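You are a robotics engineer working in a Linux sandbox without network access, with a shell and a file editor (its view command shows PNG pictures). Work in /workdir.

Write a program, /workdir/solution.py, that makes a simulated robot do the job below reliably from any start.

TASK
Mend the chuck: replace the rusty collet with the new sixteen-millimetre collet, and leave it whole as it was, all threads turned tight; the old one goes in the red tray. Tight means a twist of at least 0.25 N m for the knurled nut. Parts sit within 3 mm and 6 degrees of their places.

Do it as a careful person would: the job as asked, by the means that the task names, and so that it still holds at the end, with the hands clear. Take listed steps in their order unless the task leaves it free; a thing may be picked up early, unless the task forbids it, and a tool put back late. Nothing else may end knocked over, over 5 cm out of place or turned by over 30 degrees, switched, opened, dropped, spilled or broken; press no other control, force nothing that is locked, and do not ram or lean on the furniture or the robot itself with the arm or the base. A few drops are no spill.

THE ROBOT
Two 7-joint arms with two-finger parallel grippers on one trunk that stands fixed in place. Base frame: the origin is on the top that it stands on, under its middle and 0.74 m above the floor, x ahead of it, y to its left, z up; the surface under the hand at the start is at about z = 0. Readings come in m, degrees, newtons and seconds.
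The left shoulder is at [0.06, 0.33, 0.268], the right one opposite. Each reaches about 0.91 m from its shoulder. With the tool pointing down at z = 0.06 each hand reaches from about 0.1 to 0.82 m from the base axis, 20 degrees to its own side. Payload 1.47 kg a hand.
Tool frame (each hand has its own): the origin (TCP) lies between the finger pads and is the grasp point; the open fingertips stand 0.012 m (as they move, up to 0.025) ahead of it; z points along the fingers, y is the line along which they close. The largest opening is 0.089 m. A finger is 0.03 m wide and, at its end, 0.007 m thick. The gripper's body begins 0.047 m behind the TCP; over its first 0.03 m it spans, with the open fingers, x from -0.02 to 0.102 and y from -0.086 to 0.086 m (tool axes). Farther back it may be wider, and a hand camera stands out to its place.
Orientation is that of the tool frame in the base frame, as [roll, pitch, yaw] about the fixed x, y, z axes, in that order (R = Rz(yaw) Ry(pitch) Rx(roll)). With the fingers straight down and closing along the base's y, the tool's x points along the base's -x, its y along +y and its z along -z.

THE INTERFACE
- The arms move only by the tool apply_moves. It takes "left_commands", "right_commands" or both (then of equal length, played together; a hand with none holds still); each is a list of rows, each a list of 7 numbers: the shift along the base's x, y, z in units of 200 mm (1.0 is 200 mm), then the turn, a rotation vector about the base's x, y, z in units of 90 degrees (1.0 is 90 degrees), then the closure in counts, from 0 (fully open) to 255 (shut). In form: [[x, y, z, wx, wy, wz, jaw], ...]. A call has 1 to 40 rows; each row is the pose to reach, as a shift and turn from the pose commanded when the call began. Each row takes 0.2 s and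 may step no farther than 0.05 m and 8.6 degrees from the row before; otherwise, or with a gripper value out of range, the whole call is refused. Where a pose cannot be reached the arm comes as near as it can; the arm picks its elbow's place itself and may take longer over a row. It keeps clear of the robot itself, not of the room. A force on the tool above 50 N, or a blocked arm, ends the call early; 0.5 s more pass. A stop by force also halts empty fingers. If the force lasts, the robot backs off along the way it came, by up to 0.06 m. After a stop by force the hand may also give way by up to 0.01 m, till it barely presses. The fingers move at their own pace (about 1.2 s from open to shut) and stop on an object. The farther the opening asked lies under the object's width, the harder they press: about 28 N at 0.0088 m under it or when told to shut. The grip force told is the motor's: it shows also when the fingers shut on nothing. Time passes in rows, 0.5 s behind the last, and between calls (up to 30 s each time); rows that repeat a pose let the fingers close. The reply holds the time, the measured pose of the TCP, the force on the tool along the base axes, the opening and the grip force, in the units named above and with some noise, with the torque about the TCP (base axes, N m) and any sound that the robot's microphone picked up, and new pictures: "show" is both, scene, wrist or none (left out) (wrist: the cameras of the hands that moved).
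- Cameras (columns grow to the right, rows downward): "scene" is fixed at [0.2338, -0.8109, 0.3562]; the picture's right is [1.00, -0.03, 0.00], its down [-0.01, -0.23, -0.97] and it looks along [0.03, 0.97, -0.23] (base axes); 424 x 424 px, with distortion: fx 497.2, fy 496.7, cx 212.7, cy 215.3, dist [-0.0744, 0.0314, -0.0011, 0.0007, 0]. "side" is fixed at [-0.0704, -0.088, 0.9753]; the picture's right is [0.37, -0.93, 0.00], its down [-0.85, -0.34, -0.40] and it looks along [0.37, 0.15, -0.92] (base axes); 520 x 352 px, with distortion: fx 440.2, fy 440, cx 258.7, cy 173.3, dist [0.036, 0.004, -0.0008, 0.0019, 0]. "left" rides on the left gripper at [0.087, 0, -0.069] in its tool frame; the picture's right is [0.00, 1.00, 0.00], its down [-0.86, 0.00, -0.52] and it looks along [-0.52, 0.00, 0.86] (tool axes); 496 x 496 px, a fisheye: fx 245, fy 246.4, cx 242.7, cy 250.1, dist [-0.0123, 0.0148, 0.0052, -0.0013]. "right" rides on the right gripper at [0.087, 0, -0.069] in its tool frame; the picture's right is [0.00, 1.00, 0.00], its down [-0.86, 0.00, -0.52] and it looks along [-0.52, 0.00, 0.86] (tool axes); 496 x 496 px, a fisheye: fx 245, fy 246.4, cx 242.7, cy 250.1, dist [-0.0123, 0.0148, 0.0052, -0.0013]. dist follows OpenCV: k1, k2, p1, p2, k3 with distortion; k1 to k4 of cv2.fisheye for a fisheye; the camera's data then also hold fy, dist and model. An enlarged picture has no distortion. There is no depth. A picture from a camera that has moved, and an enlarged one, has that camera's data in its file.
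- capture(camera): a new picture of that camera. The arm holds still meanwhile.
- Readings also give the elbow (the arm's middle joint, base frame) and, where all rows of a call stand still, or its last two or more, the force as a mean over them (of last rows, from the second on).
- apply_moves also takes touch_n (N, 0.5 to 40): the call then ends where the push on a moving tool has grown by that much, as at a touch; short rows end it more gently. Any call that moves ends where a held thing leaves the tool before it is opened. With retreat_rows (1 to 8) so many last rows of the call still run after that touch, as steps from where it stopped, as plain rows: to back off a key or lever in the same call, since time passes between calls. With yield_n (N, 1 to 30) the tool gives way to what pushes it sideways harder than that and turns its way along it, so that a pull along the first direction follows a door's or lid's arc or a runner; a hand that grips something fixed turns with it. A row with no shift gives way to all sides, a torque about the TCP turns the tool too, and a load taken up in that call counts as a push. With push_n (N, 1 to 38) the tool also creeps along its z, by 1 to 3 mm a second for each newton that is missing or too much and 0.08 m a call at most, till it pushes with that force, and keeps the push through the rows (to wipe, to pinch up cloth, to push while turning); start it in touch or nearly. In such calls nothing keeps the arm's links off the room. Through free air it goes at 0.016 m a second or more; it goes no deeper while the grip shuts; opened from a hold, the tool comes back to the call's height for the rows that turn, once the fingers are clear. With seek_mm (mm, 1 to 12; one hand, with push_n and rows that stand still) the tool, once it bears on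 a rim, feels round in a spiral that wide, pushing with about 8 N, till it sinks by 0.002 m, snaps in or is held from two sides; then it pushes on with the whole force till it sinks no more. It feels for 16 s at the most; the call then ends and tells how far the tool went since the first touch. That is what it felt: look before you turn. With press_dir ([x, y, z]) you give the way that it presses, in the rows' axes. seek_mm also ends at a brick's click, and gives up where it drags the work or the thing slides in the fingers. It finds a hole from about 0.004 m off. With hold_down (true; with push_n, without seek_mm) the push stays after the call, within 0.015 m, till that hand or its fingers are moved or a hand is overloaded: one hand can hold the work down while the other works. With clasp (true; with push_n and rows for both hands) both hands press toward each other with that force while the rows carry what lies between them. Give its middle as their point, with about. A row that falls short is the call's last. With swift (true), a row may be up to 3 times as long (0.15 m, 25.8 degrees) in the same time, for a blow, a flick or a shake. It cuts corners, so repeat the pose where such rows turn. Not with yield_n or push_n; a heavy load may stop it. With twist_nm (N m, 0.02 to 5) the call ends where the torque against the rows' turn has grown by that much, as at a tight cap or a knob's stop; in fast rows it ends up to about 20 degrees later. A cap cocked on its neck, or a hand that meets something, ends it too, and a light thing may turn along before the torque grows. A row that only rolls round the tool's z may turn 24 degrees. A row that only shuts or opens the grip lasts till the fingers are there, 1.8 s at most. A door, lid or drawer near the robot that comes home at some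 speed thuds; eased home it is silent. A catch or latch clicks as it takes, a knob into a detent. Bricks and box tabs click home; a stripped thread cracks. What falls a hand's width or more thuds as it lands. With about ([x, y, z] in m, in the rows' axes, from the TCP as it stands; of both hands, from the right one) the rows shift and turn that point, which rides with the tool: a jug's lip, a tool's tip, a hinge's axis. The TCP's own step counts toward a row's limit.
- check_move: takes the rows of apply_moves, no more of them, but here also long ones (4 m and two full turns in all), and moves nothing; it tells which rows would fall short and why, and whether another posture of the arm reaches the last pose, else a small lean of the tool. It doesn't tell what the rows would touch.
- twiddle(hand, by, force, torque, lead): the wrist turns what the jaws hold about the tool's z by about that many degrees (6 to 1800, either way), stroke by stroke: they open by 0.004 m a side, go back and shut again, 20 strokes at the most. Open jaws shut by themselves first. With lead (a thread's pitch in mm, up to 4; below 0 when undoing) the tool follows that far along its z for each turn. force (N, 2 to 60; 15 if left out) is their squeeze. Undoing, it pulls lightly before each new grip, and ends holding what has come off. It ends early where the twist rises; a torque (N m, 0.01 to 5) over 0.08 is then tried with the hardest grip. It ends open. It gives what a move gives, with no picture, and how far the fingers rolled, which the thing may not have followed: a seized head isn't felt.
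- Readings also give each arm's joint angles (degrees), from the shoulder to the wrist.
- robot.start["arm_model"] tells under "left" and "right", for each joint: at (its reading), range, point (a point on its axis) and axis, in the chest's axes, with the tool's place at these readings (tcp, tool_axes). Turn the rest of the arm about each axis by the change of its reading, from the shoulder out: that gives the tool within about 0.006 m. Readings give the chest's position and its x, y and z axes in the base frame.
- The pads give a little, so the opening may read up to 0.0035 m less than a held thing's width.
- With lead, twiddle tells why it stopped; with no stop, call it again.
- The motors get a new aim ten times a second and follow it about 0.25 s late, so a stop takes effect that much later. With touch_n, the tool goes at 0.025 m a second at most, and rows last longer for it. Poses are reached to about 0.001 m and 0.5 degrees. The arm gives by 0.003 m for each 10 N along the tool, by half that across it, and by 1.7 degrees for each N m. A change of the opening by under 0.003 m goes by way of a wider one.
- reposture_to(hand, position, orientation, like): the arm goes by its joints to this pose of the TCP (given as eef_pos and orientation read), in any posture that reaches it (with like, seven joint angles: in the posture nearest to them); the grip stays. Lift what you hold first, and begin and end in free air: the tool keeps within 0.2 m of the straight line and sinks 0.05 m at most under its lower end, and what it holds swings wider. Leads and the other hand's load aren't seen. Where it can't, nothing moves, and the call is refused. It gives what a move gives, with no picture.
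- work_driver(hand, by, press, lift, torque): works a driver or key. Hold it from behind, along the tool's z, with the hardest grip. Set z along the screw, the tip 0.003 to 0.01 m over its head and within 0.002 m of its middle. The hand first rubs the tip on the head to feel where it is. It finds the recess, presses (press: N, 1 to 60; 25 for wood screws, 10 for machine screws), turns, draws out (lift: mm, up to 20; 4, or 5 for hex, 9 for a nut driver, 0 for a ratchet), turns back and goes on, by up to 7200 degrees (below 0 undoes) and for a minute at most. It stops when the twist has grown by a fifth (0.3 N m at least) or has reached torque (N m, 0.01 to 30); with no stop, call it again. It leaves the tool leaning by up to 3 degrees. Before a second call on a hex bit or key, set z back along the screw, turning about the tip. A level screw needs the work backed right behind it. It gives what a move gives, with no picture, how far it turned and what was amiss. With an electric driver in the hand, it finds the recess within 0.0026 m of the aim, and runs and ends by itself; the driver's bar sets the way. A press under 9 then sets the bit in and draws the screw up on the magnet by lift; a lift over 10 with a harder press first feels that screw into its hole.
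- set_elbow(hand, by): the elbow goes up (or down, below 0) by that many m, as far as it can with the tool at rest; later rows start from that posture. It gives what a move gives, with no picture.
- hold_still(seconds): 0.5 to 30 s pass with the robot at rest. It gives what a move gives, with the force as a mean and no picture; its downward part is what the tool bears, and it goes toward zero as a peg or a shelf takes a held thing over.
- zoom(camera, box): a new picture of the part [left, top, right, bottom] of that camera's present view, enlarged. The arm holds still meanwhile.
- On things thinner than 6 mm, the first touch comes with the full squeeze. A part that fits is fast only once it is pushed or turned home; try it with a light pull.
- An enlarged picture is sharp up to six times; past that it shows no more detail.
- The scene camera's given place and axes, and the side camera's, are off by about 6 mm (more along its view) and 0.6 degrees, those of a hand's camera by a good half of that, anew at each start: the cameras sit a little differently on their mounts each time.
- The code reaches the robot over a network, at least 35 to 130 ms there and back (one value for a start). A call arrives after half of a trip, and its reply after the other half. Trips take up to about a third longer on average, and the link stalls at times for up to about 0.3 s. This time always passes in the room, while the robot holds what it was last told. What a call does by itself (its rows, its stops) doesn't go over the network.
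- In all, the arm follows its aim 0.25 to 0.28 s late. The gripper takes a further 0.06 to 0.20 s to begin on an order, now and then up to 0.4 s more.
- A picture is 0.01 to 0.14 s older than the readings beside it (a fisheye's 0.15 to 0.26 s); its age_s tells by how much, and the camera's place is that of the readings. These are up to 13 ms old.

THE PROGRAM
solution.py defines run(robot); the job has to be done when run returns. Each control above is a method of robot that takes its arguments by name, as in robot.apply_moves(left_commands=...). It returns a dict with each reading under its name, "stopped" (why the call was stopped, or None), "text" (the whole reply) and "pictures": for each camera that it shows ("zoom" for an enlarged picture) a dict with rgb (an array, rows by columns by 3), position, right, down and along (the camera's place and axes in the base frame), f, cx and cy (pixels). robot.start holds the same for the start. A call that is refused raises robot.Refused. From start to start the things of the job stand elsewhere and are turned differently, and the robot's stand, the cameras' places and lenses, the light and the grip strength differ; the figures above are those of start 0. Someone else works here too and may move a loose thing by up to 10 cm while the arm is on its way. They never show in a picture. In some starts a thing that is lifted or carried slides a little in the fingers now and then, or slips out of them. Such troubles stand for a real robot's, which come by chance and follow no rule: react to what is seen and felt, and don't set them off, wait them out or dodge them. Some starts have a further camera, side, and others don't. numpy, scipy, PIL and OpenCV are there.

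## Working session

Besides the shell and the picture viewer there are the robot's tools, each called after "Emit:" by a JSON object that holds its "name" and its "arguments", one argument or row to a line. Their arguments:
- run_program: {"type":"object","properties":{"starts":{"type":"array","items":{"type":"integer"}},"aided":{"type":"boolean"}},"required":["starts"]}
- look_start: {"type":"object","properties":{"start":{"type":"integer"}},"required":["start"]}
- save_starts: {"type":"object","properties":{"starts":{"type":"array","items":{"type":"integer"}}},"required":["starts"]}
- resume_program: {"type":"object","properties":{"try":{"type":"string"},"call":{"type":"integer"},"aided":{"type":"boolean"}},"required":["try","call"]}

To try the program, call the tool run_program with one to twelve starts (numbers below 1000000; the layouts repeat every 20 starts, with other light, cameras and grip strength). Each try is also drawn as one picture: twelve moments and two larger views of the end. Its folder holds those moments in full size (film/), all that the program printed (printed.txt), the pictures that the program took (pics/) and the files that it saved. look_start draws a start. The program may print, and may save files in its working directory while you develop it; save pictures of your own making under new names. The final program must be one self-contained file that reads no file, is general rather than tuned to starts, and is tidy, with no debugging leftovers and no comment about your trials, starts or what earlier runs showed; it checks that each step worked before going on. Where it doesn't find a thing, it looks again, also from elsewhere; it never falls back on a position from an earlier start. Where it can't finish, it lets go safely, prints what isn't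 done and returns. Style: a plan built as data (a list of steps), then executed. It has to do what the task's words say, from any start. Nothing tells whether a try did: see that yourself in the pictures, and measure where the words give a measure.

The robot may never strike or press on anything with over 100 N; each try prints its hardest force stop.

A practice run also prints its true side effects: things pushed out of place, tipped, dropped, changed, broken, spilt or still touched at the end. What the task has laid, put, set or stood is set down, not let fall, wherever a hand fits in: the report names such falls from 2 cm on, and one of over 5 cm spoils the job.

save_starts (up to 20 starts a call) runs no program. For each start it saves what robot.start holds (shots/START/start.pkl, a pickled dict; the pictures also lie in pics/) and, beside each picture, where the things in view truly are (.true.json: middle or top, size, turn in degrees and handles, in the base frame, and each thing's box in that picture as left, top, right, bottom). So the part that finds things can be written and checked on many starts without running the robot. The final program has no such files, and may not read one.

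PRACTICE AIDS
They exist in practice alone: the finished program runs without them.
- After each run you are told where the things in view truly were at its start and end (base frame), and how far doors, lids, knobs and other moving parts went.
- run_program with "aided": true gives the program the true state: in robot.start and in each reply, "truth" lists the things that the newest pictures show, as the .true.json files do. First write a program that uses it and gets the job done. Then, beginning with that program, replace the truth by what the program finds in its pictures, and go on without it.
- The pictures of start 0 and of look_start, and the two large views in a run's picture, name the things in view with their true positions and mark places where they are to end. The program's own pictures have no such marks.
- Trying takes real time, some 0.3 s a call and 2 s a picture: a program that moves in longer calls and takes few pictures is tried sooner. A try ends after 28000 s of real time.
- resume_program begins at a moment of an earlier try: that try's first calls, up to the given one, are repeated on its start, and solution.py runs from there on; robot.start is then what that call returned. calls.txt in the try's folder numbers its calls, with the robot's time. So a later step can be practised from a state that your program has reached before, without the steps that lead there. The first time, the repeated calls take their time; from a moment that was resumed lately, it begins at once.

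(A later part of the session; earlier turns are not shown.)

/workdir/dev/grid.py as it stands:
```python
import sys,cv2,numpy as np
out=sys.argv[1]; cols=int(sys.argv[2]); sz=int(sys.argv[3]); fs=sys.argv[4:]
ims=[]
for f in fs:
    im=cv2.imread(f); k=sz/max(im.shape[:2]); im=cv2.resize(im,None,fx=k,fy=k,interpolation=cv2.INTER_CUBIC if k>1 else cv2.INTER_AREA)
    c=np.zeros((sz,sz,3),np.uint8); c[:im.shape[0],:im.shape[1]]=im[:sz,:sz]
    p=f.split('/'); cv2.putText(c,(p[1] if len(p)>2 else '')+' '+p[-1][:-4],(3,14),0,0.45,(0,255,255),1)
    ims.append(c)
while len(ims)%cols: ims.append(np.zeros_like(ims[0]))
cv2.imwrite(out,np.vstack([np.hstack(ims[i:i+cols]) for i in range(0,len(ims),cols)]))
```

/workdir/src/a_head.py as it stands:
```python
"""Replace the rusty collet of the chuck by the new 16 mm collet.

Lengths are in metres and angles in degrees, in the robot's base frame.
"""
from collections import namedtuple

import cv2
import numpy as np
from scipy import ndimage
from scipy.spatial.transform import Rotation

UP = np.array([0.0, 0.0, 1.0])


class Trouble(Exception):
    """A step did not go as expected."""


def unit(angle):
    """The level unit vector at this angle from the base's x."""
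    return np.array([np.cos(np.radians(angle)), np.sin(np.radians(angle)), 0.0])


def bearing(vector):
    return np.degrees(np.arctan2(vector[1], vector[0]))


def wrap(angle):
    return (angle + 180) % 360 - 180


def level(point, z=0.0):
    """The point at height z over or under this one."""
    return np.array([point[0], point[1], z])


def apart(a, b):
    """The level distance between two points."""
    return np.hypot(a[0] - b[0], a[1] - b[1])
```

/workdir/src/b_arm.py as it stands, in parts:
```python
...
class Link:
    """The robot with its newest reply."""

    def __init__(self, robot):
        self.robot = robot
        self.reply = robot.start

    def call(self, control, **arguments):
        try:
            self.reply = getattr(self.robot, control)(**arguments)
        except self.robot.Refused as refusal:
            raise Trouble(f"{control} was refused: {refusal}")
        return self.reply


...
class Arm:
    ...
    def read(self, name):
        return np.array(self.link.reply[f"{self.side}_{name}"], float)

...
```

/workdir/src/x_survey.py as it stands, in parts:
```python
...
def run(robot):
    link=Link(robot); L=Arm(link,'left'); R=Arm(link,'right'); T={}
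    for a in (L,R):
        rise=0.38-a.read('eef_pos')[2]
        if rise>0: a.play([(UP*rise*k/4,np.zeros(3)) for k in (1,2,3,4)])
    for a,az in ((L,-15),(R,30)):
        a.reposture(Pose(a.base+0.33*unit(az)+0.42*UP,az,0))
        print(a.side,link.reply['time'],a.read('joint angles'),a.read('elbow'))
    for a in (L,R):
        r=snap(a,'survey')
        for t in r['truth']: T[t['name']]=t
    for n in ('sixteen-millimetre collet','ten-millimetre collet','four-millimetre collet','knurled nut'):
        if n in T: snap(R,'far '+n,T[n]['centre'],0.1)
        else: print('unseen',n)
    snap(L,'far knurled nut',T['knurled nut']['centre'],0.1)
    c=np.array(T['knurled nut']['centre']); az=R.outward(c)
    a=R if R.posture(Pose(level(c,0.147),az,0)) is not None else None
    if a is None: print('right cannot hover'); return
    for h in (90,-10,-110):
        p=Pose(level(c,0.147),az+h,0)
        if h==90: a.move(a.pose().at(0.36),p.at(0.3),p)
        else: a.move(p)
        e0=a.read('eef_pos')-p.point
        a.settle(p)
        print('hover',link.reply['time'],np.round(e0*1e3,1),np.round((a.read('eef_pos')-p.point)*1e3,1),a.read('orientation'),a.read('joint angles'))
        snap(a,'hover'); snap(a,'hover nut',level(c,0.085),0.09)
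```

Emit:
{"name": "run_program", "arguments": {
  "starts": [0,1,2,3,4,5,6,7,8,9,10,11],
  "aided": true
}}

```text
start 0: the program crashed; ended at 10 s after 5 calls; force stops 0; side effects: none; picture: runs/011_start0/film.png
truly, at the start (base frame, m): sixteen-millimetre collet middle [0.418, -0.244, 0.021], turned -34.0 degrees; knurled nut middle [0.305, -0.11, 0.083], turned -90.0 degrees; rusty collet middle [0.305, -0.11, 0.072], turned -90.0 degrees; red tray top [0.184, 0.197, 0.004], turned -114.0 degrees; collet leaflet middle [0.536, 0.068, 0.133], turned -106.0 degrees; four-millimetre collet middle [0.29, -0.263, 0.029], turned -115.0 degrees; ten-millimetre collet middle [0.267, -0.312, 0.029], turned -98.0 degrees; collet block middle [0.263, -0.31, 0.01], turned -115.0 degrees; scrap tray middle [0.184, 0.197, 0.016], turned -114.0 degrees
truly, at the end (base frame, m): sixteen-millimetre collet middle [0.418, -0.244, 0.021], turned -34.0 degrees; knurled nut middle [0.305, -0.11, 0.083], turned -90.0 degrees; rusty collet middle [0.305, -0.11, 0.072], turned -90.0 degrees; red tray top [0.184, 0.197, 0.004], turned -114.0 degrees; four-millimetre collet middle [0.29, -0.263, 0.029], turned -115.0 degrees; collet leaflet middle [0.536, 0.068, 0.133], turned -106.0 degrees; ten-millimetre collet middle [0.267, -0.312, 0.029], turned -98.0 degrees; collet block middle [0.263, -0.31, 0.01], turned -115.0 degrees
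left 6.3 [ 14.  -25.6   0.8 109.7   0.2  95.9   0. ] [-0.0162  0.3483  0.5552]
right 9.8 [ 2.940e+01 -2.540e+01  6.000e-01  1.096e+02  0.000e+00  9.590e+01
  1.000e-01] [-0.0097 -0.3679  0.5541]
Traceback (most recent call last):
  File "solution.py", line 259, in run
    r=snap(a,'survey')
  File "solution.py", line 244, in snap
    LOG.append(dict(tag=tag,side=arm.side,pic=pic,truth=r.get('truth'),pos=arm.read('eef_pos'),axes=arm.axes()))
                                                                           ~~~~~~~~^^^^^^^^^^^
  File "solution.py", line 138, in read
    return np.array(self.link.reply[f"{self.side}_{name}"], float)
                    ~~~~~~~~~~~~~~~^^^^^^^^^^^^^^^^^^^^^^^
KeyError: 'left_eef_pos'

start 1: the program crashed; ended at 10 s after 5 calls; force stops 0; side effects: none; picture: runs/011_start1/film.png
truly, at the start (base frame, m): sixteen-millimetre collet middle [0.202, -0.197, 0.021], turned 70.0 degrees; knurled nut middle [0.305, -0.16, 0.083], turned -90.0 degrees; rusty collet middle [0.305, -0.16, 0.072], turned -90.0 degrees; red tray top [0.357, 0.235, 0.004], turned -121.0 degrees; four-millimetre collet middle [0.223, -0.298, 0.029], turned -106.0 degrees; ten-millimetre collet middle [0.208, -0.35, 0.029], turned -89.0 degrees; scrap tray middle [0.357, 0.235, 0.016], turned -121.0 degrees; collet leaflet middle [0.527, -0.179, 0.133], turned -97.0 degrees; collet block middle [0.204, -0.348, 0.01], turned -106.0 degrees
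truly, at the end (base frame, m): sixteen-millimetre collet middle [0.202, -0.197, 0.021], turned 70.0 degrees; knurled nut middle [0.305, -0.16, 0.083], turned -90.0 degrees; rusty collet middle [0.305, -0.16, 0.072], turned -90.0 degrees; red tray top [0.357, 0.235, 0.004], turned -121.0 degrees; collet leaflet middle [0.527, -0.179, 0.133], turned -97.0 degrees; scrap tray middle [0.357, 0.235, 0.016], turned -121.0 degrees; four-millimetre collet middle [0.223, -0.298, 0.029], turned -106.0 degrees
left 6.4 [ 13.7 -25.6   0.9 109.8   0.3  95.6  -0.3] [-0.016   0.3465  0.5542]
right 10.0 [ 3.000e+01 -2.540e+01  1.000e-01  1.096e+02 -1.000e-01  9.570e+01
  2.000e-01] [-0.0111 -0.3677  0.5531]
Traceback (most recent call last):
  File "solution.py", line 259, in run
    r=snap(a,'survey')
  File "solution.py", line 244, in snap
    LOG.append(dict(tag=tag,side=arm.side,pic=pic,truth=r.get('truth'),pos=arm.read('eef_pos'),axes=arm.axes()))
                                                                           ~~~~~~~~^^^^^^^^^^^
  File "solution.py", line 138, in read
    return np.array(self.link.reply[f"{self.side}_{name}"], float)
                    ~~~~~~~~~~~~~~~^^^^^^^^^^^^^^^^^^^^^^^
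KeyError: 'left_eef_pos'

start 2: the program crashed; ended at 10 s after 5 calls; force stops 0; side effects: none; picture: runs/011_start2/film.png
truly, at the start (base frame, m): sixteen-millimetre collet middle [0.372, -0.211, 0.021], turned -146.0 degrees; knurled nut middle [0.305, -0.11, 0.083], turned -90.0 degrees; rusty collet middle [0.305, -0.11, 0.072], turned -90.0 degrees; red tray top [0.305, 0.181, 0.004], turned -105.0 degrees; scrap tray middle [0.305, 0.181, 0.016], turned -105.0 degrees; four-millimetre collet middle [0.271, -0.266, 0.029], turned -103.0 degrees; collet leaflet middle [0.604, -0.133, 0.133], turned -104.0 degrees; ten-millimetre collet middle [0.258, -0.319, 0.029], turned -86.0 degrees; collet block middle [0.255, -0.318, 0.01], turned -103.0 degrees
truly, at the end (base frame, m): sixteen-millimetre collet middle [0.372, -0.211, 0.021], turned -146.0 degrees; knurled nut middle [0.305, -0.11, 0.083], turned -90.0 degrees; rusty collet middle [0.305, -0.11, 0.072], turned -90.0 degrees; red tray top [0.305, 0.181, 0.004], turned -105.0 degrees; four-millimetre collet middle [0.271, -0.266, 0.029], turned -103.0 degrees; collet leaflet middle [0.604, -0.133, 0.133], turned -104.0 degrees; scrap tray middle [0.305, 0.181, 0.016], turned -105.0 degrees; ten-millimetre collet middle [0.258, -0.319, 0.029], turned -86.0 degrees; collet block middle [0.255, -0.318, 0.01], turned -103.0 degrees
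left 6.2 [ 13.8 -25.6   1.  109.8   0.2  95.8  -0.4] [-0.0172  0.3466  0.5574]
right 9.7 [ 3.040e+01 -2.530e+01 -2.000e-01  1.096e+02 -2.000e-01  9.590e+01
  1.000e-01] [-0.0071 -0.3712  0.5541]
Traceback (most recent call last):
  File "solution.py", line 259, in run
    r=snap(a,'survey')
  File "solution.py", line 244, in snap
    LOG.append(dict(tag=tag,side=arm.side,pic=pic,truth=r.get('truth'),pos=arm.read('eef_pos'),axes=arm.axes()))
                                                                           ~~~~~~~~^^^^^^^^^^^
  File "solution.py", line 138, in read
    return np.array(self.link.reply[f"{self.side}_{name}"], float)
                    ~~~~~~~~~~~~~~~^^^^^^^^^^^^^^^^^^^^^^^
KeyError: 'left_eef_pos'

start 3: the program crashed; ended at 10 s after 5 calls; force stops 0; side effects: none; picture: runs/011_start3/film.png
truly, at the start (base frame, m): sixteen-millimetre collet middle [0.37, -0.264, 0.021], turned 97.0 degrees; knurled nut middle [0.305, -0.11, 0.083], turned -90.0 degrees; rusty collet middle [0.305, -0.11, 0.072], turned -90.0 degrees; red tray top [0.291, 0.152, 0.004], turned -113.0 degrees; collet leaflet middle [0.583, 0.03, 0.133], turned -79.0 degrees; ten-millimetre collet middle [0.206, -0.293, 0.029], turned -55.0 degrees; scrap tray middle [0.291, 0.152, 0.016], turned -113.0 degrees; four-millimetre collet middle [0.189, -0.242, 0.029], turned -72.0 degrees; collet block middle [0.202, -0.294, 0.01], turned -72.0 degrees
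truly, at the end (base frame, m): sixteen-millimetre collet middle [0.37, -0.264, 0.021], turned 97.0 degrees; knurled nut middle [0.305, -0.11, 0.083], turned -90.0 degrees; rusty collet middle [0.305, -0.11, 0.072], turned -90.0 degrees; red tray top [0.291, 0.152, 0.004], turned -113.0 degrees; four-millimetre collet middle [0.189, -0.242, 0.029], turned -72.0 degrees; scrap tray middle [0.291, 0.152, 0.016], turned -113.0 degrees; ten-millimetre collet middle [0.206, -0.293, 0.029], turned -55.0 degrees; collet leaflet middle [0.583, 0.03, 0.133], turned -79.0 degrees
left 6.2 [ 1.460e+01 -2.550e+01  2.000e-01  1.097e+02  1.000e-01  9.590e+01
 -3.000e-01] [-0.017   0.3496  0.5558]
right 9.7 [ 3.020e+01 -2.550e+01 -2.000e-01  1.097e+02 -1.000e-01  9.580e+01
  0.000e+00] [-0.0079 -0.3705  0.5535]
Traceback (most recent call last):
  File "solution.py", line 259, in run
    r=snap(a,'survey')
  File "solution.py", line 244, in snap
    LOG.append(dict(tag=tag,side=arm.side,pic=pic,truth=r.get('truth'),pos=arm.read('eef_pos'),axes=arm.axes()))
                                                                           ~~~~~~~~^^^^^^^^^^^
  File "solution.py", line 138, in read
    return np.array(self.link.reply[f"{self.side}_{name}"], float)
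                    ~~~~~~~~~~~~~~~^^^^^^^^^^^^^^^^^^^^^^^
KeyError: 'left_eef_pos'

start 4: the program crashed; ended at 10 s after 5 calls; force stops 0; side effects: none; picture: runs/011_start4/film.png
truly, at the start (base frame, m): sixteen-millimetre collet middle [0.197, -0.4, 0.021], turned 55.0 degrees; knurled nut middle [0.305, -0.11, 0.083], turned -90.0 degrees; rusty collet middle [0.305, -0.11, 0.072], turned -90.0 degrees; red tray top [0.198, 0.15, 0.004], turned -104.0 degrees; collet leaflet middle [0.566, -0.047, 0.133], turned -91.0 degrees; four-millimetre collet middle [0.417, -0.218, 0.029], turned -90.0 degrees; ten-millimetre collet middle [0.417, -0.272, 0.029], turned -73.0 degrees; scrap tray middle [0.198, 0.15, 0.016], turned -104.0 degrees; collet block middle [0.413, -0.272, 0.01], turned -90.0 degrees
truly, at the end (base frame, m): sixteen-millimetre collet middle [0.197, -0.4, 0.021], turned 55.0 degrees; knurled nut middle [0.305, -0.11, 0.083], turned -90.0 degrees; rusty collet middle [0.305, -0.11, 0.072], turned -90.0 degrees; red tray top [0.198, 0.15, 0.004], turned -104.0 degrees; four-millimetre collet middle [0.417, -0.218, 0.029], turned -90.0 degrees; ten-millimetre collet middle [0.417, -0.272, 0.029], turned -73.0 degrees; collet leaflet middle [0.566, -0.047, 0.133], turned -91.0 degrees; collet block middle [0.413, -0.272, 0.01], turned -90.0 degrees
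left 6.5 [ 14.3 -25.6   0.4 109.8   0.3  95.7  -0.2] [-0.0171  0.3474  0.5515]
right 9.6 [ 28.8 -25.4   1.  109.6   0.3  96.1  -0.4] [-0.0084 -0.3668  0.5566]
Traceback (most recent call last):
  File "solution.py", line 259, in run
    r=snap(a,'survey')
  File "solution.py", line 244, in snap
    LOG.append(dict(tag=tag,side=arm.side,pic=pic,truth=r.get('truth'),pos=arm.read('eef_pos'),axes=arm.axes()))
                                                                           ~~~~~~~~^^^^^^^^^^^
  File "solution.py", line 138, in read
    return np.array(self.link.reply[f"{self.side}_{name}"], float)
                    ~~~~~~~~~~~~~~~^^^^^^^^^^^^^^^^^^^^^^^
KeyError: 'left_eef_pos'

start 5: the program crashed; ended at 10 s after 5 calls; force stops 0; side effects: none; picture: runs/011_start5/film.png
truly, at the start (base frame, m): sixteen-millimetre collet middle [0.372, -0.219, 0.021], turned -20.0 degrees; knurled nut middle [0.305, -0.11, 0.083], turned -90.0 degrees; rusty collet middle [0.305, -0.11, 0.072], turned -90.0 degrees; red tray top [0.324, 0.296, 0.004], turned -84.0 degrees; ten-millimetre collet middle [0.197, -0.257, 0.029], turned -63.0 degrees; four-millimetre collet middle [0.188, -0.204, 0.029], turned -80.0 degrees; collet leaflet middle [0.596, -0.022, 0.133], turned -84.0 degrees; scrap tray middle [0.324, 0.296, 0.016], turned -84.0 degrees; collet block middle [0.193, -0.258, 0.01], turned -80.0 degrees
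truly, at the end (base frame, m): sixteen-millimetre collet middle [0.372, -0.219, 0.021], turned -20.0 degrees; knurled nut middle [0.305, -0.11, 0.083], turned -90.0 degrees; rusty collet middle [0.305, -0.11, 0.072], turned -90.0 degrees; red tray top [0.324, 0.296, 0.004], turned -84.0 degrees; scrap tray middle [0.324, 0.296, 0.016], turned -84.0 degrees; four-millimetre collet middle [0.188, -0.204, 0.029], turned -80.0 degrees; ten-millimetre collet middle [0.197, -0.257, 0.029], turned -63.0 degrees; collet leaflet middle [0.596, -0.022, 0.133], turned -84.0 degrees; collet block middle [0.193, -0.258, 0.01], turned -80.0 degrees
left 6.3 [ 14.5 -25.5   0.3 109.6   0.3  96.1  -0.2] [-0.0164  0.3465  0.557 ]
right 9.9 [ 3.000e+01 -2.530e+01  1.000e-01  1.094e+02 -1.000e-01  9.610e+01
  1.000e-01] [-0.0053 -0.3675  0.5551]
Traceback (most recent call last):
  File "solution.py", line 259, in run
    r=snap(a,'survey')
  File "solution.py", line 244, in snap
    LOG.append(dict(tag=tag,side=arm.side,pic=pic,truth=r.get('truth'),pos=arm.read('eef_pos'),axes=arm.axes()))
                                                                           ~~~~~~~~^^^^^^^^^^^
  File "solution.py", line 138, in read
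    return np.array(self.link.reply[f"{self.side}_{name}"], float)
                    ~~~~~~~~~~~~~~~^^^^^^^^^^^^^^^^^^^^^^^
KeyError: 'left_eef_pos'

start 6: the program crashed; ended at 10 s after 5 calls; force stops 0; side effects: none; picture: runs/011_start6/film.png
truly, at the start (base frame, m): sixteen-millimetre collet middle [0.161, -0.137, 0.021], turned -47.0 degrees; knurled nut middle [0.305, -0.11, 0.083], turned -90.0 degrees; rusty collet middle [0.305, -0.11, 0.072], turned -90.0 degrees; red tray top [0.199, 0.216, 0.004], turned -64.0 degrees; collet leaflet middle [0.534, 0.082, 0.133], turned -75.0 degrees; four-millimetre collet middle [0.366, -0.27, 0.029], turned -60.0 degrees; ten-millimetre collet middle [0.393, -0.317, 0.029], turned -43.0 degrees; collet block middle [0.389, -0.319, 0.01], turned -60.0 degrees; scrap tray middle [0.199, 0.216, 0.016], turned -64.0 degrees
truly, at the end (base frame, m): sixteen-millimetre collet middle [0.161, -0.137, 0.021], turned -47.0 degrees; knurled nut middle [0.305, -0.11, 0.083], turned -90.0 degrees; rusty collet middle [0.305, -0.11, 0.072], turned -90.0 degrees; red tray top [0.199, 0.216, 0.004], turned -64.0 degrees; four-millimetre collet middle [0.366, -0.27, 0.029], turned -60.0 degrees; collet leaflet middle [0.534, 0.082, 0.133], turned -75.0 degrees; ten-millimetre collet middle [0.393, -0.317, 0.029], turned -43.0 degrees; collet block middle [0.389, -0.319, 0.01], turned -60.0 degrees
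left 6.5 [ 14.  -25.5   0.6 109.7   0.5  95.8  -0.6] [-0.0132  0.3461  0.5567]
right 10.0 [ 3.050e+01 -2.540e+01 -4.000e-01  1.097e+02 -1.000e-01  9.590e+01
  1.000e-01] [-0.0065 -0.3691  0.5566]
Traceback (most recent call last):
  File "solution.py", line 259, in run
    r=snap(a,'survey')
  File "solution.py", line 244, in snap
    LOG.append(dict(tag=tag,side=arm.side,pic=pic,truth=r.get('truth'),pos=arm.read('eef_pos'),axes=arm.axes()))
                                                                           ~~~~~~~~^^^^^^^^^^^
  File "solution.py", line 138, in read
    return np.array(self.link.reply[f"{self.side}_{name}"], float)
                    ~~~~~~~~~~~~~~~^^^^^^^^^^^^^^^^^^^^^^^
KeyError: 'left_eef_pos'

start 7: the program crashed; ended at 11 s after 5 calls; force stops 0; side effects: none; picture: runs/011_start7/film.png
truly, at the start (base frame, m): sixteen-millimetre collet middle [0.26, -0.06, 0.021], turned 82.0 degrees; knurled nut middle [0.255, -0.16, 0.083], turned -90.0 degrees; rusty collet middle [0.255, -0.16, 0.072], turned -90.0 degrees; red tray top [0.222, 0.242, 0.004], turned -54.0 degrees; collet leaflet middle [0.518, -0.013, 0.133], turned -95.0 degrees; ten-millimetre collet middle [0.282, -0.352, 0.029], turned -86.0 degrees; four-millimetre collet middle [0.294, -0.299, 0.029], turned -103.0 degrees; collet block middle [0.278, -0.351, 0.01], turned -103.0 degrees
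truly, at the end (base frame, m): sixteen-millimetre collet middle [0.26, -0.06, 0.021], turned 82.0 degrees; knurled nut middle [0.255, -0.16, 0.083], turned -90.0 degrees; rusty collet middle [0.255, -0.16, 0.072], turned -90.0 degrees; red tray top [0.222, 0.242, 0.004], turned -54.0 degrees; collet leaflet middle [0.518, -0.013, 0.133], turned -95.0 degrees; four-millimetre collet middle [0.294, -0.299, 0.029], turned -103.0 degrees; ten-millimetre collet middle [0.282, -0.352, 0.029], turned -86.0 degrees; scrap tray middle [0.222, 0.242, 0.016], turned -54.0 degrees
left 6.4 [ 13.8 -25.5   0.7 109.8   0.3  95.8  -0.4] [-0.0163  0.3474  0.5561]
right 10.4 [ 28.9 -25.5   0.7 109.7   0.3  95.8  -0.6] [-0.0098 -0.3656  0.5534]
Traceback (most recent call last):
  File "solution.py", line 259, in run
    r=snap(a,'survey')
  File "solution.py", line 244, in snap
    LOG.append(dict(tag=tag,side=arm.side,pic=pic,truth=r.get('truth'),pos=arm.read('eef_pos'),axes=arm.axes()))
                                                                           ~~~~~~~~^^^^^^^^^^^
  File "solution.py", line 138, in read
    return np.array(self.link.reply[f"{self.side}_{name}"], float)
                    ~~~~~~~~~~~~~~~^^^^^^^^^^^^^^^^^^^^^^^
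KeyError: 'left_eef_pos'

start 8: the program crashed; ended at 11 s after 5 calls; force stops 0; side effects: none; picture: runs/011_start8/film.png
truly, at the start (base frame, m): sixteen-millimetre collet middle [0.05, -0.209, 0.021], turned 44.0 degrees; knurled nut middle [0.209, 0.06, 0.083], turned -135.0 degrees; rusty collet middle [0.209, 0.06, 0.072], turned -135.0 degrees; red tray top [0.378, 0.389, 0.004], turned -130.0 degrees; collet leaflet middle [0.522, 0.037, 0.133], turned -125.0 degrees; scrap tray middle [0.378, 0.389, 0.016], turned -130.0 degrees; four-millimetre collet middle [0.192, -0.065, 0.029], turned -110.0 degrees
truly, at the end (base frame, m): sixteen-millimetre collet middle [0.05, -0.209, 0.021], turned 44.0 degrees; knurled nut middle [0.209, 0.06, 0.083], turned -135.0 degrees; rusty collet middle [0.209, 0.06, 0.072], turned -135.0 degrees; red tray top [0.378, 0.389, 0.004], turned -130.0 degrees; collet leaflet middle [0.522, 0.037, 0.133], turned -125.0 degrees; ten-millimetre collet middle [0.173, -0.116, 0.029], turned -93.0 degrees; four-millimetre collet middle [0.192, -0.065, 0.029], turned -110.0 degrees; scrap tray middle [0.378, 0.389, 0.016], turned -130.0 degrees; collet block middle [0.17, -0.114, 0.01], turned -110.0 degrees
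left 7.2 [ 1.430e+01 -2.530e+01  5.000e-01  1.096e+02  1.000e-01  9.600e+01
 -2.000e-01] [-0.0156  0.3507  0.5516]
right 10.9 [ 28.5 -25.6   1.2 109.8   0.2  95.7  -0.4] [-0.0058 -0.3675  0.5564]
Traceback (most recent call last):
  File "solution.py", line 259, in run
    r=snap(a,'survey')
  File "solution.py", line 244, in snap
    LOG.append(dict(tag=tag,side=arm.side,pic=pic,truth=r.get('truth'),pos=arm.read('eef_pos'),axes=arm.axes()))
                                                                           ~~~~~~~~^^^^^^^^^^^
  File "solution.py", line 138, in read
    return np.array(self.link.reply[f"{self.side}_{name}"], float)
                    ~~~~~~~~~~~~~~~^^^^^^^^^^^^^^^^^^^^^^^
KeyError: 'left_eef_pos'

start 9: the program crashed; ended at 10 s after 5 calls; force stops 0; side effects: none; picture: runs/011_start9/film.png
truly, at the start (base frame, m): sixteen-millimetre collet middle [0.242, -0.295, 0.021], turned -84.0 degrees; knurled nut middle [0.255, -0.01, 0.083], turned -90.0 degrees; rusty collet middle [0.255, -0.01, 0.072], turned -90.0 degrees; red tray top [0.356, 0.336, 0.004], turned -58.0 degrees; four-millimetre collet middle [0.371, -0.139, 0.029], turned -116.0 degrees; ten-millimetre collet middle [0.347, -0.187, 0.029], turned -99.0 degrees; collet leaflet middle [0.555, -0.034, 0.133], turned -85.0 degrees; collet block middle [0.344, -0.186, 0.01], turned -116.0 degrees; scrap tray middle [0.356, 0.336, 0.016], turned -58.0 degrees
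truly, at the end (base frame, m): sixteen-millimetre collet middle [0.242, -0.295, 0.021], turned -84.0 degrees; knurled nut middle [0.255, -0.01, 0.083], turned -90.0 degrees; rusty collet middle [0.255, -0.01, 0.072], turned -90.0 degrees; red tray top [0.356, 0.336, 0.004], turned -58.0 degrees; ten-millimetre collet middle [0.347, -0.187, 0.029], turned -99.0 degrees; four-millimetre collet middle [0.371, -0.139, 0.029], turned -116.0 degrees; collet block middle [0.344, -0.186, 0.01], turned -116.0 degrees; collet leaflet middle [0.555, -0.034, 0.133], turned -85.0 degrees; scrap tray middle [0.356, 0.336, 0.016], turned -58.0 degrees
left 6.3 [ 16.3 -25.7  -0.9 109.9  -0.4  95.7   0.5] [-0.0149  0.3517  0.5535]
right 9.9 [ 29.6 -25.5   0.3 109.6   0.3  95.9  -0.2] [-0.007  -0.369   0.5553]
Traceback (most recent call last):
  File "solution.py", line 259, in run
    r=snap(a,'survey')
  File "solution.py", line 244, in snap
    LOG.append(dict(tag=tag,side=arm.side,pic=pic,truth=r.get('truth'),pos=arm.read('eef_pos'),axes=arm.axes()))
                                                                           ~~~~~~~~^^^^^^^^^^^
  File "solution.py", line 138, in read
    return np.array(self.link.reply[f"{self.side}_{name}"], float)
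                    ~~~~~~~~~~~~~~~^^^^^^^^^^^^^^^^^^^^^^^
KeyError: 'left_eef_pos'

start 10: the program crashed; ended at 10 s after 5 calls; force stops 0; side effects: none; picture: runs/011_start10/film.png
truly, at the start (base frame, m): sixteen-millimetre collet middle [0.39, -0.062, 0.021], turned -61.0 degrees; knurled nut middle [0.305, -0.01, 0.083], turned -90.0 degrees; rusty collet middle [0.305, -0.01, 0.072], turned -90.0 degrees; red tray top [0.226, 0.406, 0.004], turned -125.0 degrees; four-millimetre collet middle [0.332, -0.136, 0.029], turned -104.0 degrees; collet leaflet middle [0.547, 0.087, 0.133], turned -89.0 degrees; ten-millimetre collet middle [0.319, -0.189, 0.029], turned -87.0 degrees; collet block middle [0.315, -0.188, 0.01], turned -104.0 degrees; scrap tray middle [0.226, 0.406, 0.016], turned -125.0 degrees
truly, at the end (base frame, m): sixteen-millimetre collet middle [0.39, -0.062, 0.021], turned -61.0 degrees; knurled nut middle [0.305, -0.01, 0.083], turned -90.0 degrees; rusty collet middle [0.305, -0.01, 0.072], turned -90.0 degrees; red tray top [0.226, 0.406, 0.004], turned -125.0 degrees; four-millimetre collet middle [0.332, -0.136, 0.029], turned -104.0 degrees; ten-millimetre collet middle [0.319, -0.189, 0.029], turned -87.0 degrees; collet leaflet middle [0.547, 0.087, 0.133], turned -89.0 degrees; collet block middle [0.315, -0.188, 0.01], turned -104.0 degrees
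left 6.4 [ 15.5 -25.8  -0.3 109.9  -0.2  95.7   0.2] [-0.0184  0.3502  0.5551]
right 10.0 [ 29.1 -25.7   0.6 109.8   0.3  95.7  -0.3] [-0.0115 -0.3703  0.5532]
Traceback (most recent call last):
  File "solution.py", line 259, in run
    r=snap(a,'survey')
  File "solution.py", line 244, in snap
    LOG.append(dict(tag=tag,side=arm.side,pic=pic,truth=r.get('truth'),pos=arm.read('eef_pos'),axes=arm.axes()))
                                                                           ~~~~~~~~^^^^^^^^^^^
  File "solution.py", line 138, in read
    return np.array(self.link.reply[f"{self.side}_{name}"], float)
                    ~~~~~~~~~~~~~~~^^^^^^^^^^^^^^^^^^^^^^^
KeyError: 'left_eef_pos'

start 11: the program crashed; ended at 9 s after 5 calls; force stops 0; side effects: none; picture: runs/011_start11/film.png
truly, at the start (base frame, m): sixteen-millimetre collet middle [0.173, -0.483, 0.021], turned -90.0 degrees; knurled nut middle [0.205, -0.16, 0.083], turned -90.0 degrees; rusty collet middle [0.205, -0.16, 0.072], turned -90.0 degrees; red tray top [0.175, 0.23, 0.004], turned -93.0 degrees; collet leaflet middle [0.471, -0.189, 0.133], turned -85.0 degrees; four-millimetre collet middle [0.301, -0.29, 0.029], turned -106.0 degrees
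truly, at the end (base frame, m): sixteen-millimetre collet middle [0.173, -0.483, 0.021], turned -90.0 degrees; knurled nut middle [0.205, -0.16, 0.083], turned -90.0 degrees; rusty collet middle [0.205, -0.16, 0.072], turned -90.0 degrees; red tray top [0.175, 0.23, 0.004], turned -93.0 degrees; collet leaflet middle [0.471, -0.189, 0.133], turned -85.0 degrees; four-millimetre collet middle [0.301, -0.29, 0.029], turned -106.0 degrees; ten-millimetre collet middle [0.286, -0.342, 0.029], turned -89.0 degrees
left 6.2 [ 1.460e+01 -2.570e+01  3.000e-01  1.099e+02  1.000e-01  9.570e+01
 -1.000e-01] [-0.0187  0.3499  0.5557]
right 9.1 [ 28.7 -25.6   1.1 109.8   0.5  95.7  -0.6] [-0.0109 -0.3668  0.5535]
Traceback (most recent call last):
  File "solution.py", line 259, in run
    r=snap(a,'survey')
  File "solution.py", line 244, in snap
    LOG.append(dict(tag=tag,side=arm.side,pic=pic,truth=r.get('truth'),pos=arm.read('eef_pos'),axes=arm.axes()))
                                                                           ~~~~~~~~^^^^^^^^^^^
  File "solution.py", line 138, in read
    return np.array(self.link.reply[f"{self.side}_{name}"], float)
                    ~~~~~~~~~~~~~~~^^^^^^^^^^^^^^^^^^^^^^^
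KeyError: 'left_eef_pos'
```

```bash
cd /workdir && python3 - <<'E'
s=open('src/b_arm.py').read()
s=s.replace('''"""The robot with its newest reply."""''','''"""The robot with its newest readings."""''')
s=s.replace("self.reply = robot.start","self.reply = dict(robot.start)")
s=s.replace("self.reply = getattr(self.robot, control)(**arguments)","self.reply.update(getattr(self.robot, control)(**arguments))")
open('src/b_arm.py','w').write(s)
s=open('src/x_survey.py').read()
s=s.replace("        print(a.side,link.reply['time'],a.read('joint angles'),a.read('elbow'))\n","")
s=s.replace("        print('hover',link.reply['time'],np.round(e0*1e3,1),np.round((a.read('eef_pos')-p.point)*1e3,1),a.read('orientation'),a.read('joint angles'))","        print(link.reply['time'],np.round(e0*1e3,1),np.round((a.read('eef_pos')-p.point)*1e3,1),a.read('orientation')[:2],a.read('joint angles')[2])")
open('src/x_survey.py','w').write(s)
E
cat src/a_head.py src/b_arm.py src/x_survey.py > solution.py
```

```text
(no output)
```

Emit:
{"name": "run_program", "arguments": {
  "starts": [1],
  "aided": true
}}

```text
start 1: the program ran to its end; ended at 29 s after 25 calls; force stops 0; side effects: none; picture: runs/012_start1/film.png
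truly, at the start (base frame, m): sixteen-millimetre collet middle [0.202, -0.197, 0.021], turned 70.0 degrees; knurled nut middle [0.305, -0.16, 0.083], turned -90.0 degrees; rusty collet middle [0.305, -0.16, 0.072], turned -90.0 degrees; red tray top [0.357, 0.235, 0.004], turned -121.0 degrees; four-millimetre collet middle [0.223, -0.298, 0.029], turned -106.0 degrees; ten-millimetre collet middle [0.208, -0.35, 0.029], turned -89.0 degrees; scrap tray middle [0.357, 0.235, 0.016], turned -121.0 degrees; collet leaflet middle [0.527, -0.179, 0.133], turned -97.0 degrees; collet block middle [0.204, -0.348, 0.01], turned -106.0 degrees
truly, at the end (base frame, m): sixteen-millimetre collet middle [0.202, -0.197, 0.021], turned 70.0 degrees; knurled nut middle [0.305, -0.16, 0.083], turned -90.0 degrees; rusty collet middle [0.305, -0.16, 0.072], turned -90.0 degrees; red tray top [0.357, 0.235, 0.004], turned -121.0 degrees; four-millimetre collet middle [0.223, -0.298, 0.029], turned -106.0 degrees; collet leaflet middle [0.527, -0.179, 0.133], turned -97.0 degrees; ten-millimetre collet middle [0.208, -0.35, 0.029], turned -89.0 degrees; collet block middle [0.204, -0.348, 0.01], turned -106.0 degrees; scrap tray middle [0.357, 0.235, 0.016], turned -121.0 degrees
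unseen ten-millimetre collet
17.2 [-0.4 -1.6  2. ] [-0.3  0.1  0.1] [ 1.799e+02 -1.000e-01] -15.1
23.9 [-0.1 -0.1 -1. ] [-0.8 -0.1 -0.1] [ 1.798e+02 -1.000e-01] 3.4
28.8 [ 1.3  0.  -0.8] [-0.3  0.1  0.2] [-179.8    0.2] 22.8
```

```bash
cd /workdir && ls runs/012_start1; python3 dev/grid.py view/a.png 4 450 $(ls runs/012_start1/pics/*.png | grep -v 000_ )
```

```text
calls.txt
film
film.png
log.pkl
pics
printed.txt
solution.py
```

View /workdir/view/a.png

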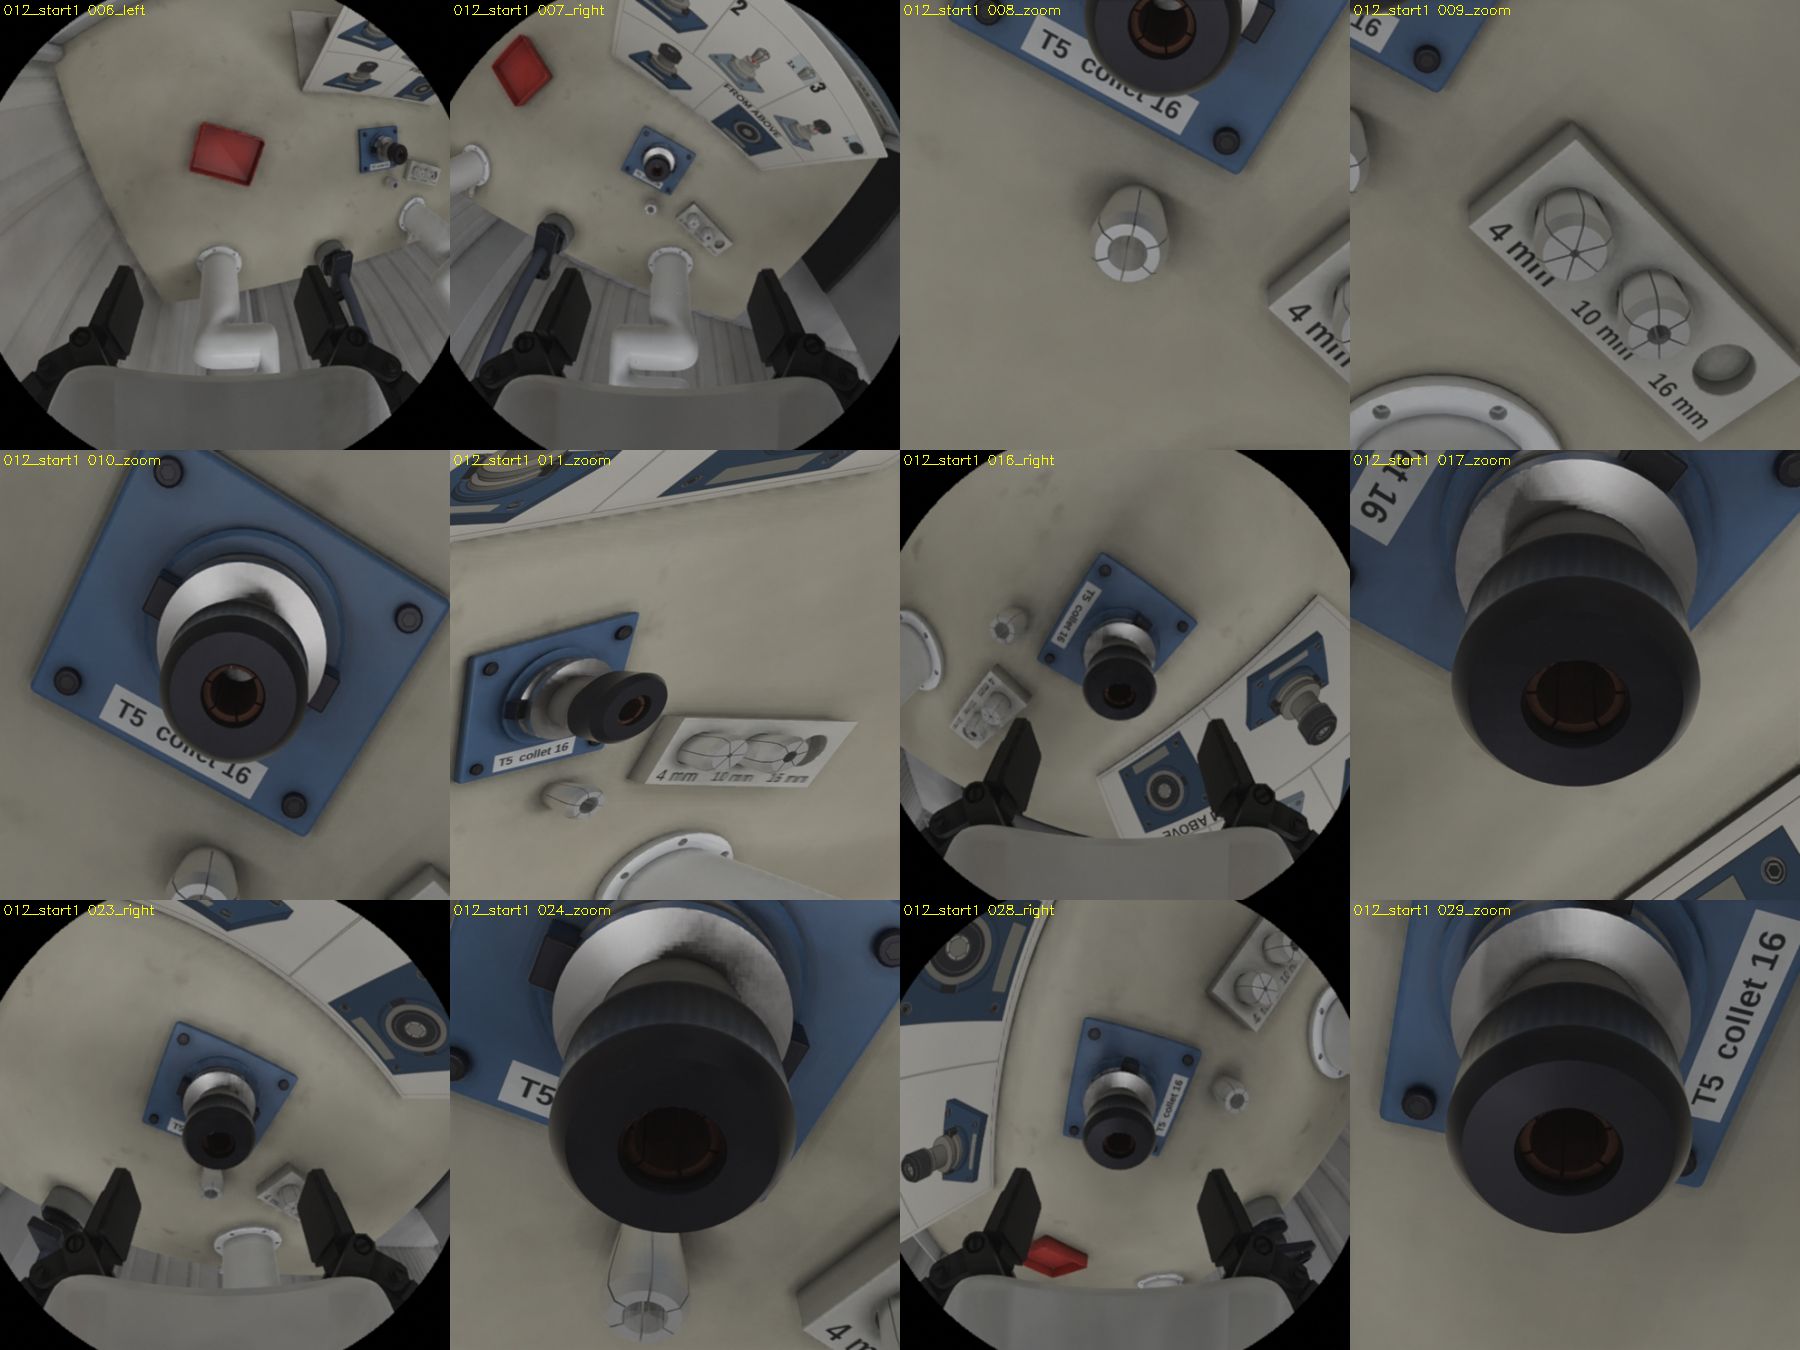

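```bash
cd /workdir && python3 - <<'E'
import cv2,numpy as np
fs=['runs/002_start0/pics/004_zoom.png','runs/002_start0/pics/013_zoom.png','runs/006_start0/pics/046_zoom.png','runs/006_start0/pics/053_zoom.png','runs/006_start0/pics/056_zoom.png','runs/006_start0/pics/061_zoom.png','runs/005_start0/pics/018_zoom.png','runs/005_start0/pics/029_zoom.png']
ims=[]
for f in fs:
    im=cv2.imread(f); im=cv2.resize(im,(480,480)); im=(255*(im/255.)**0.7).astype('u1'); ims.append(im)
cv2.imwrite('view/a.png',np.vstack([np.hstack(ims[:4]),np.hstack(ims[4:])]))
E
```

```text
(no output)
```

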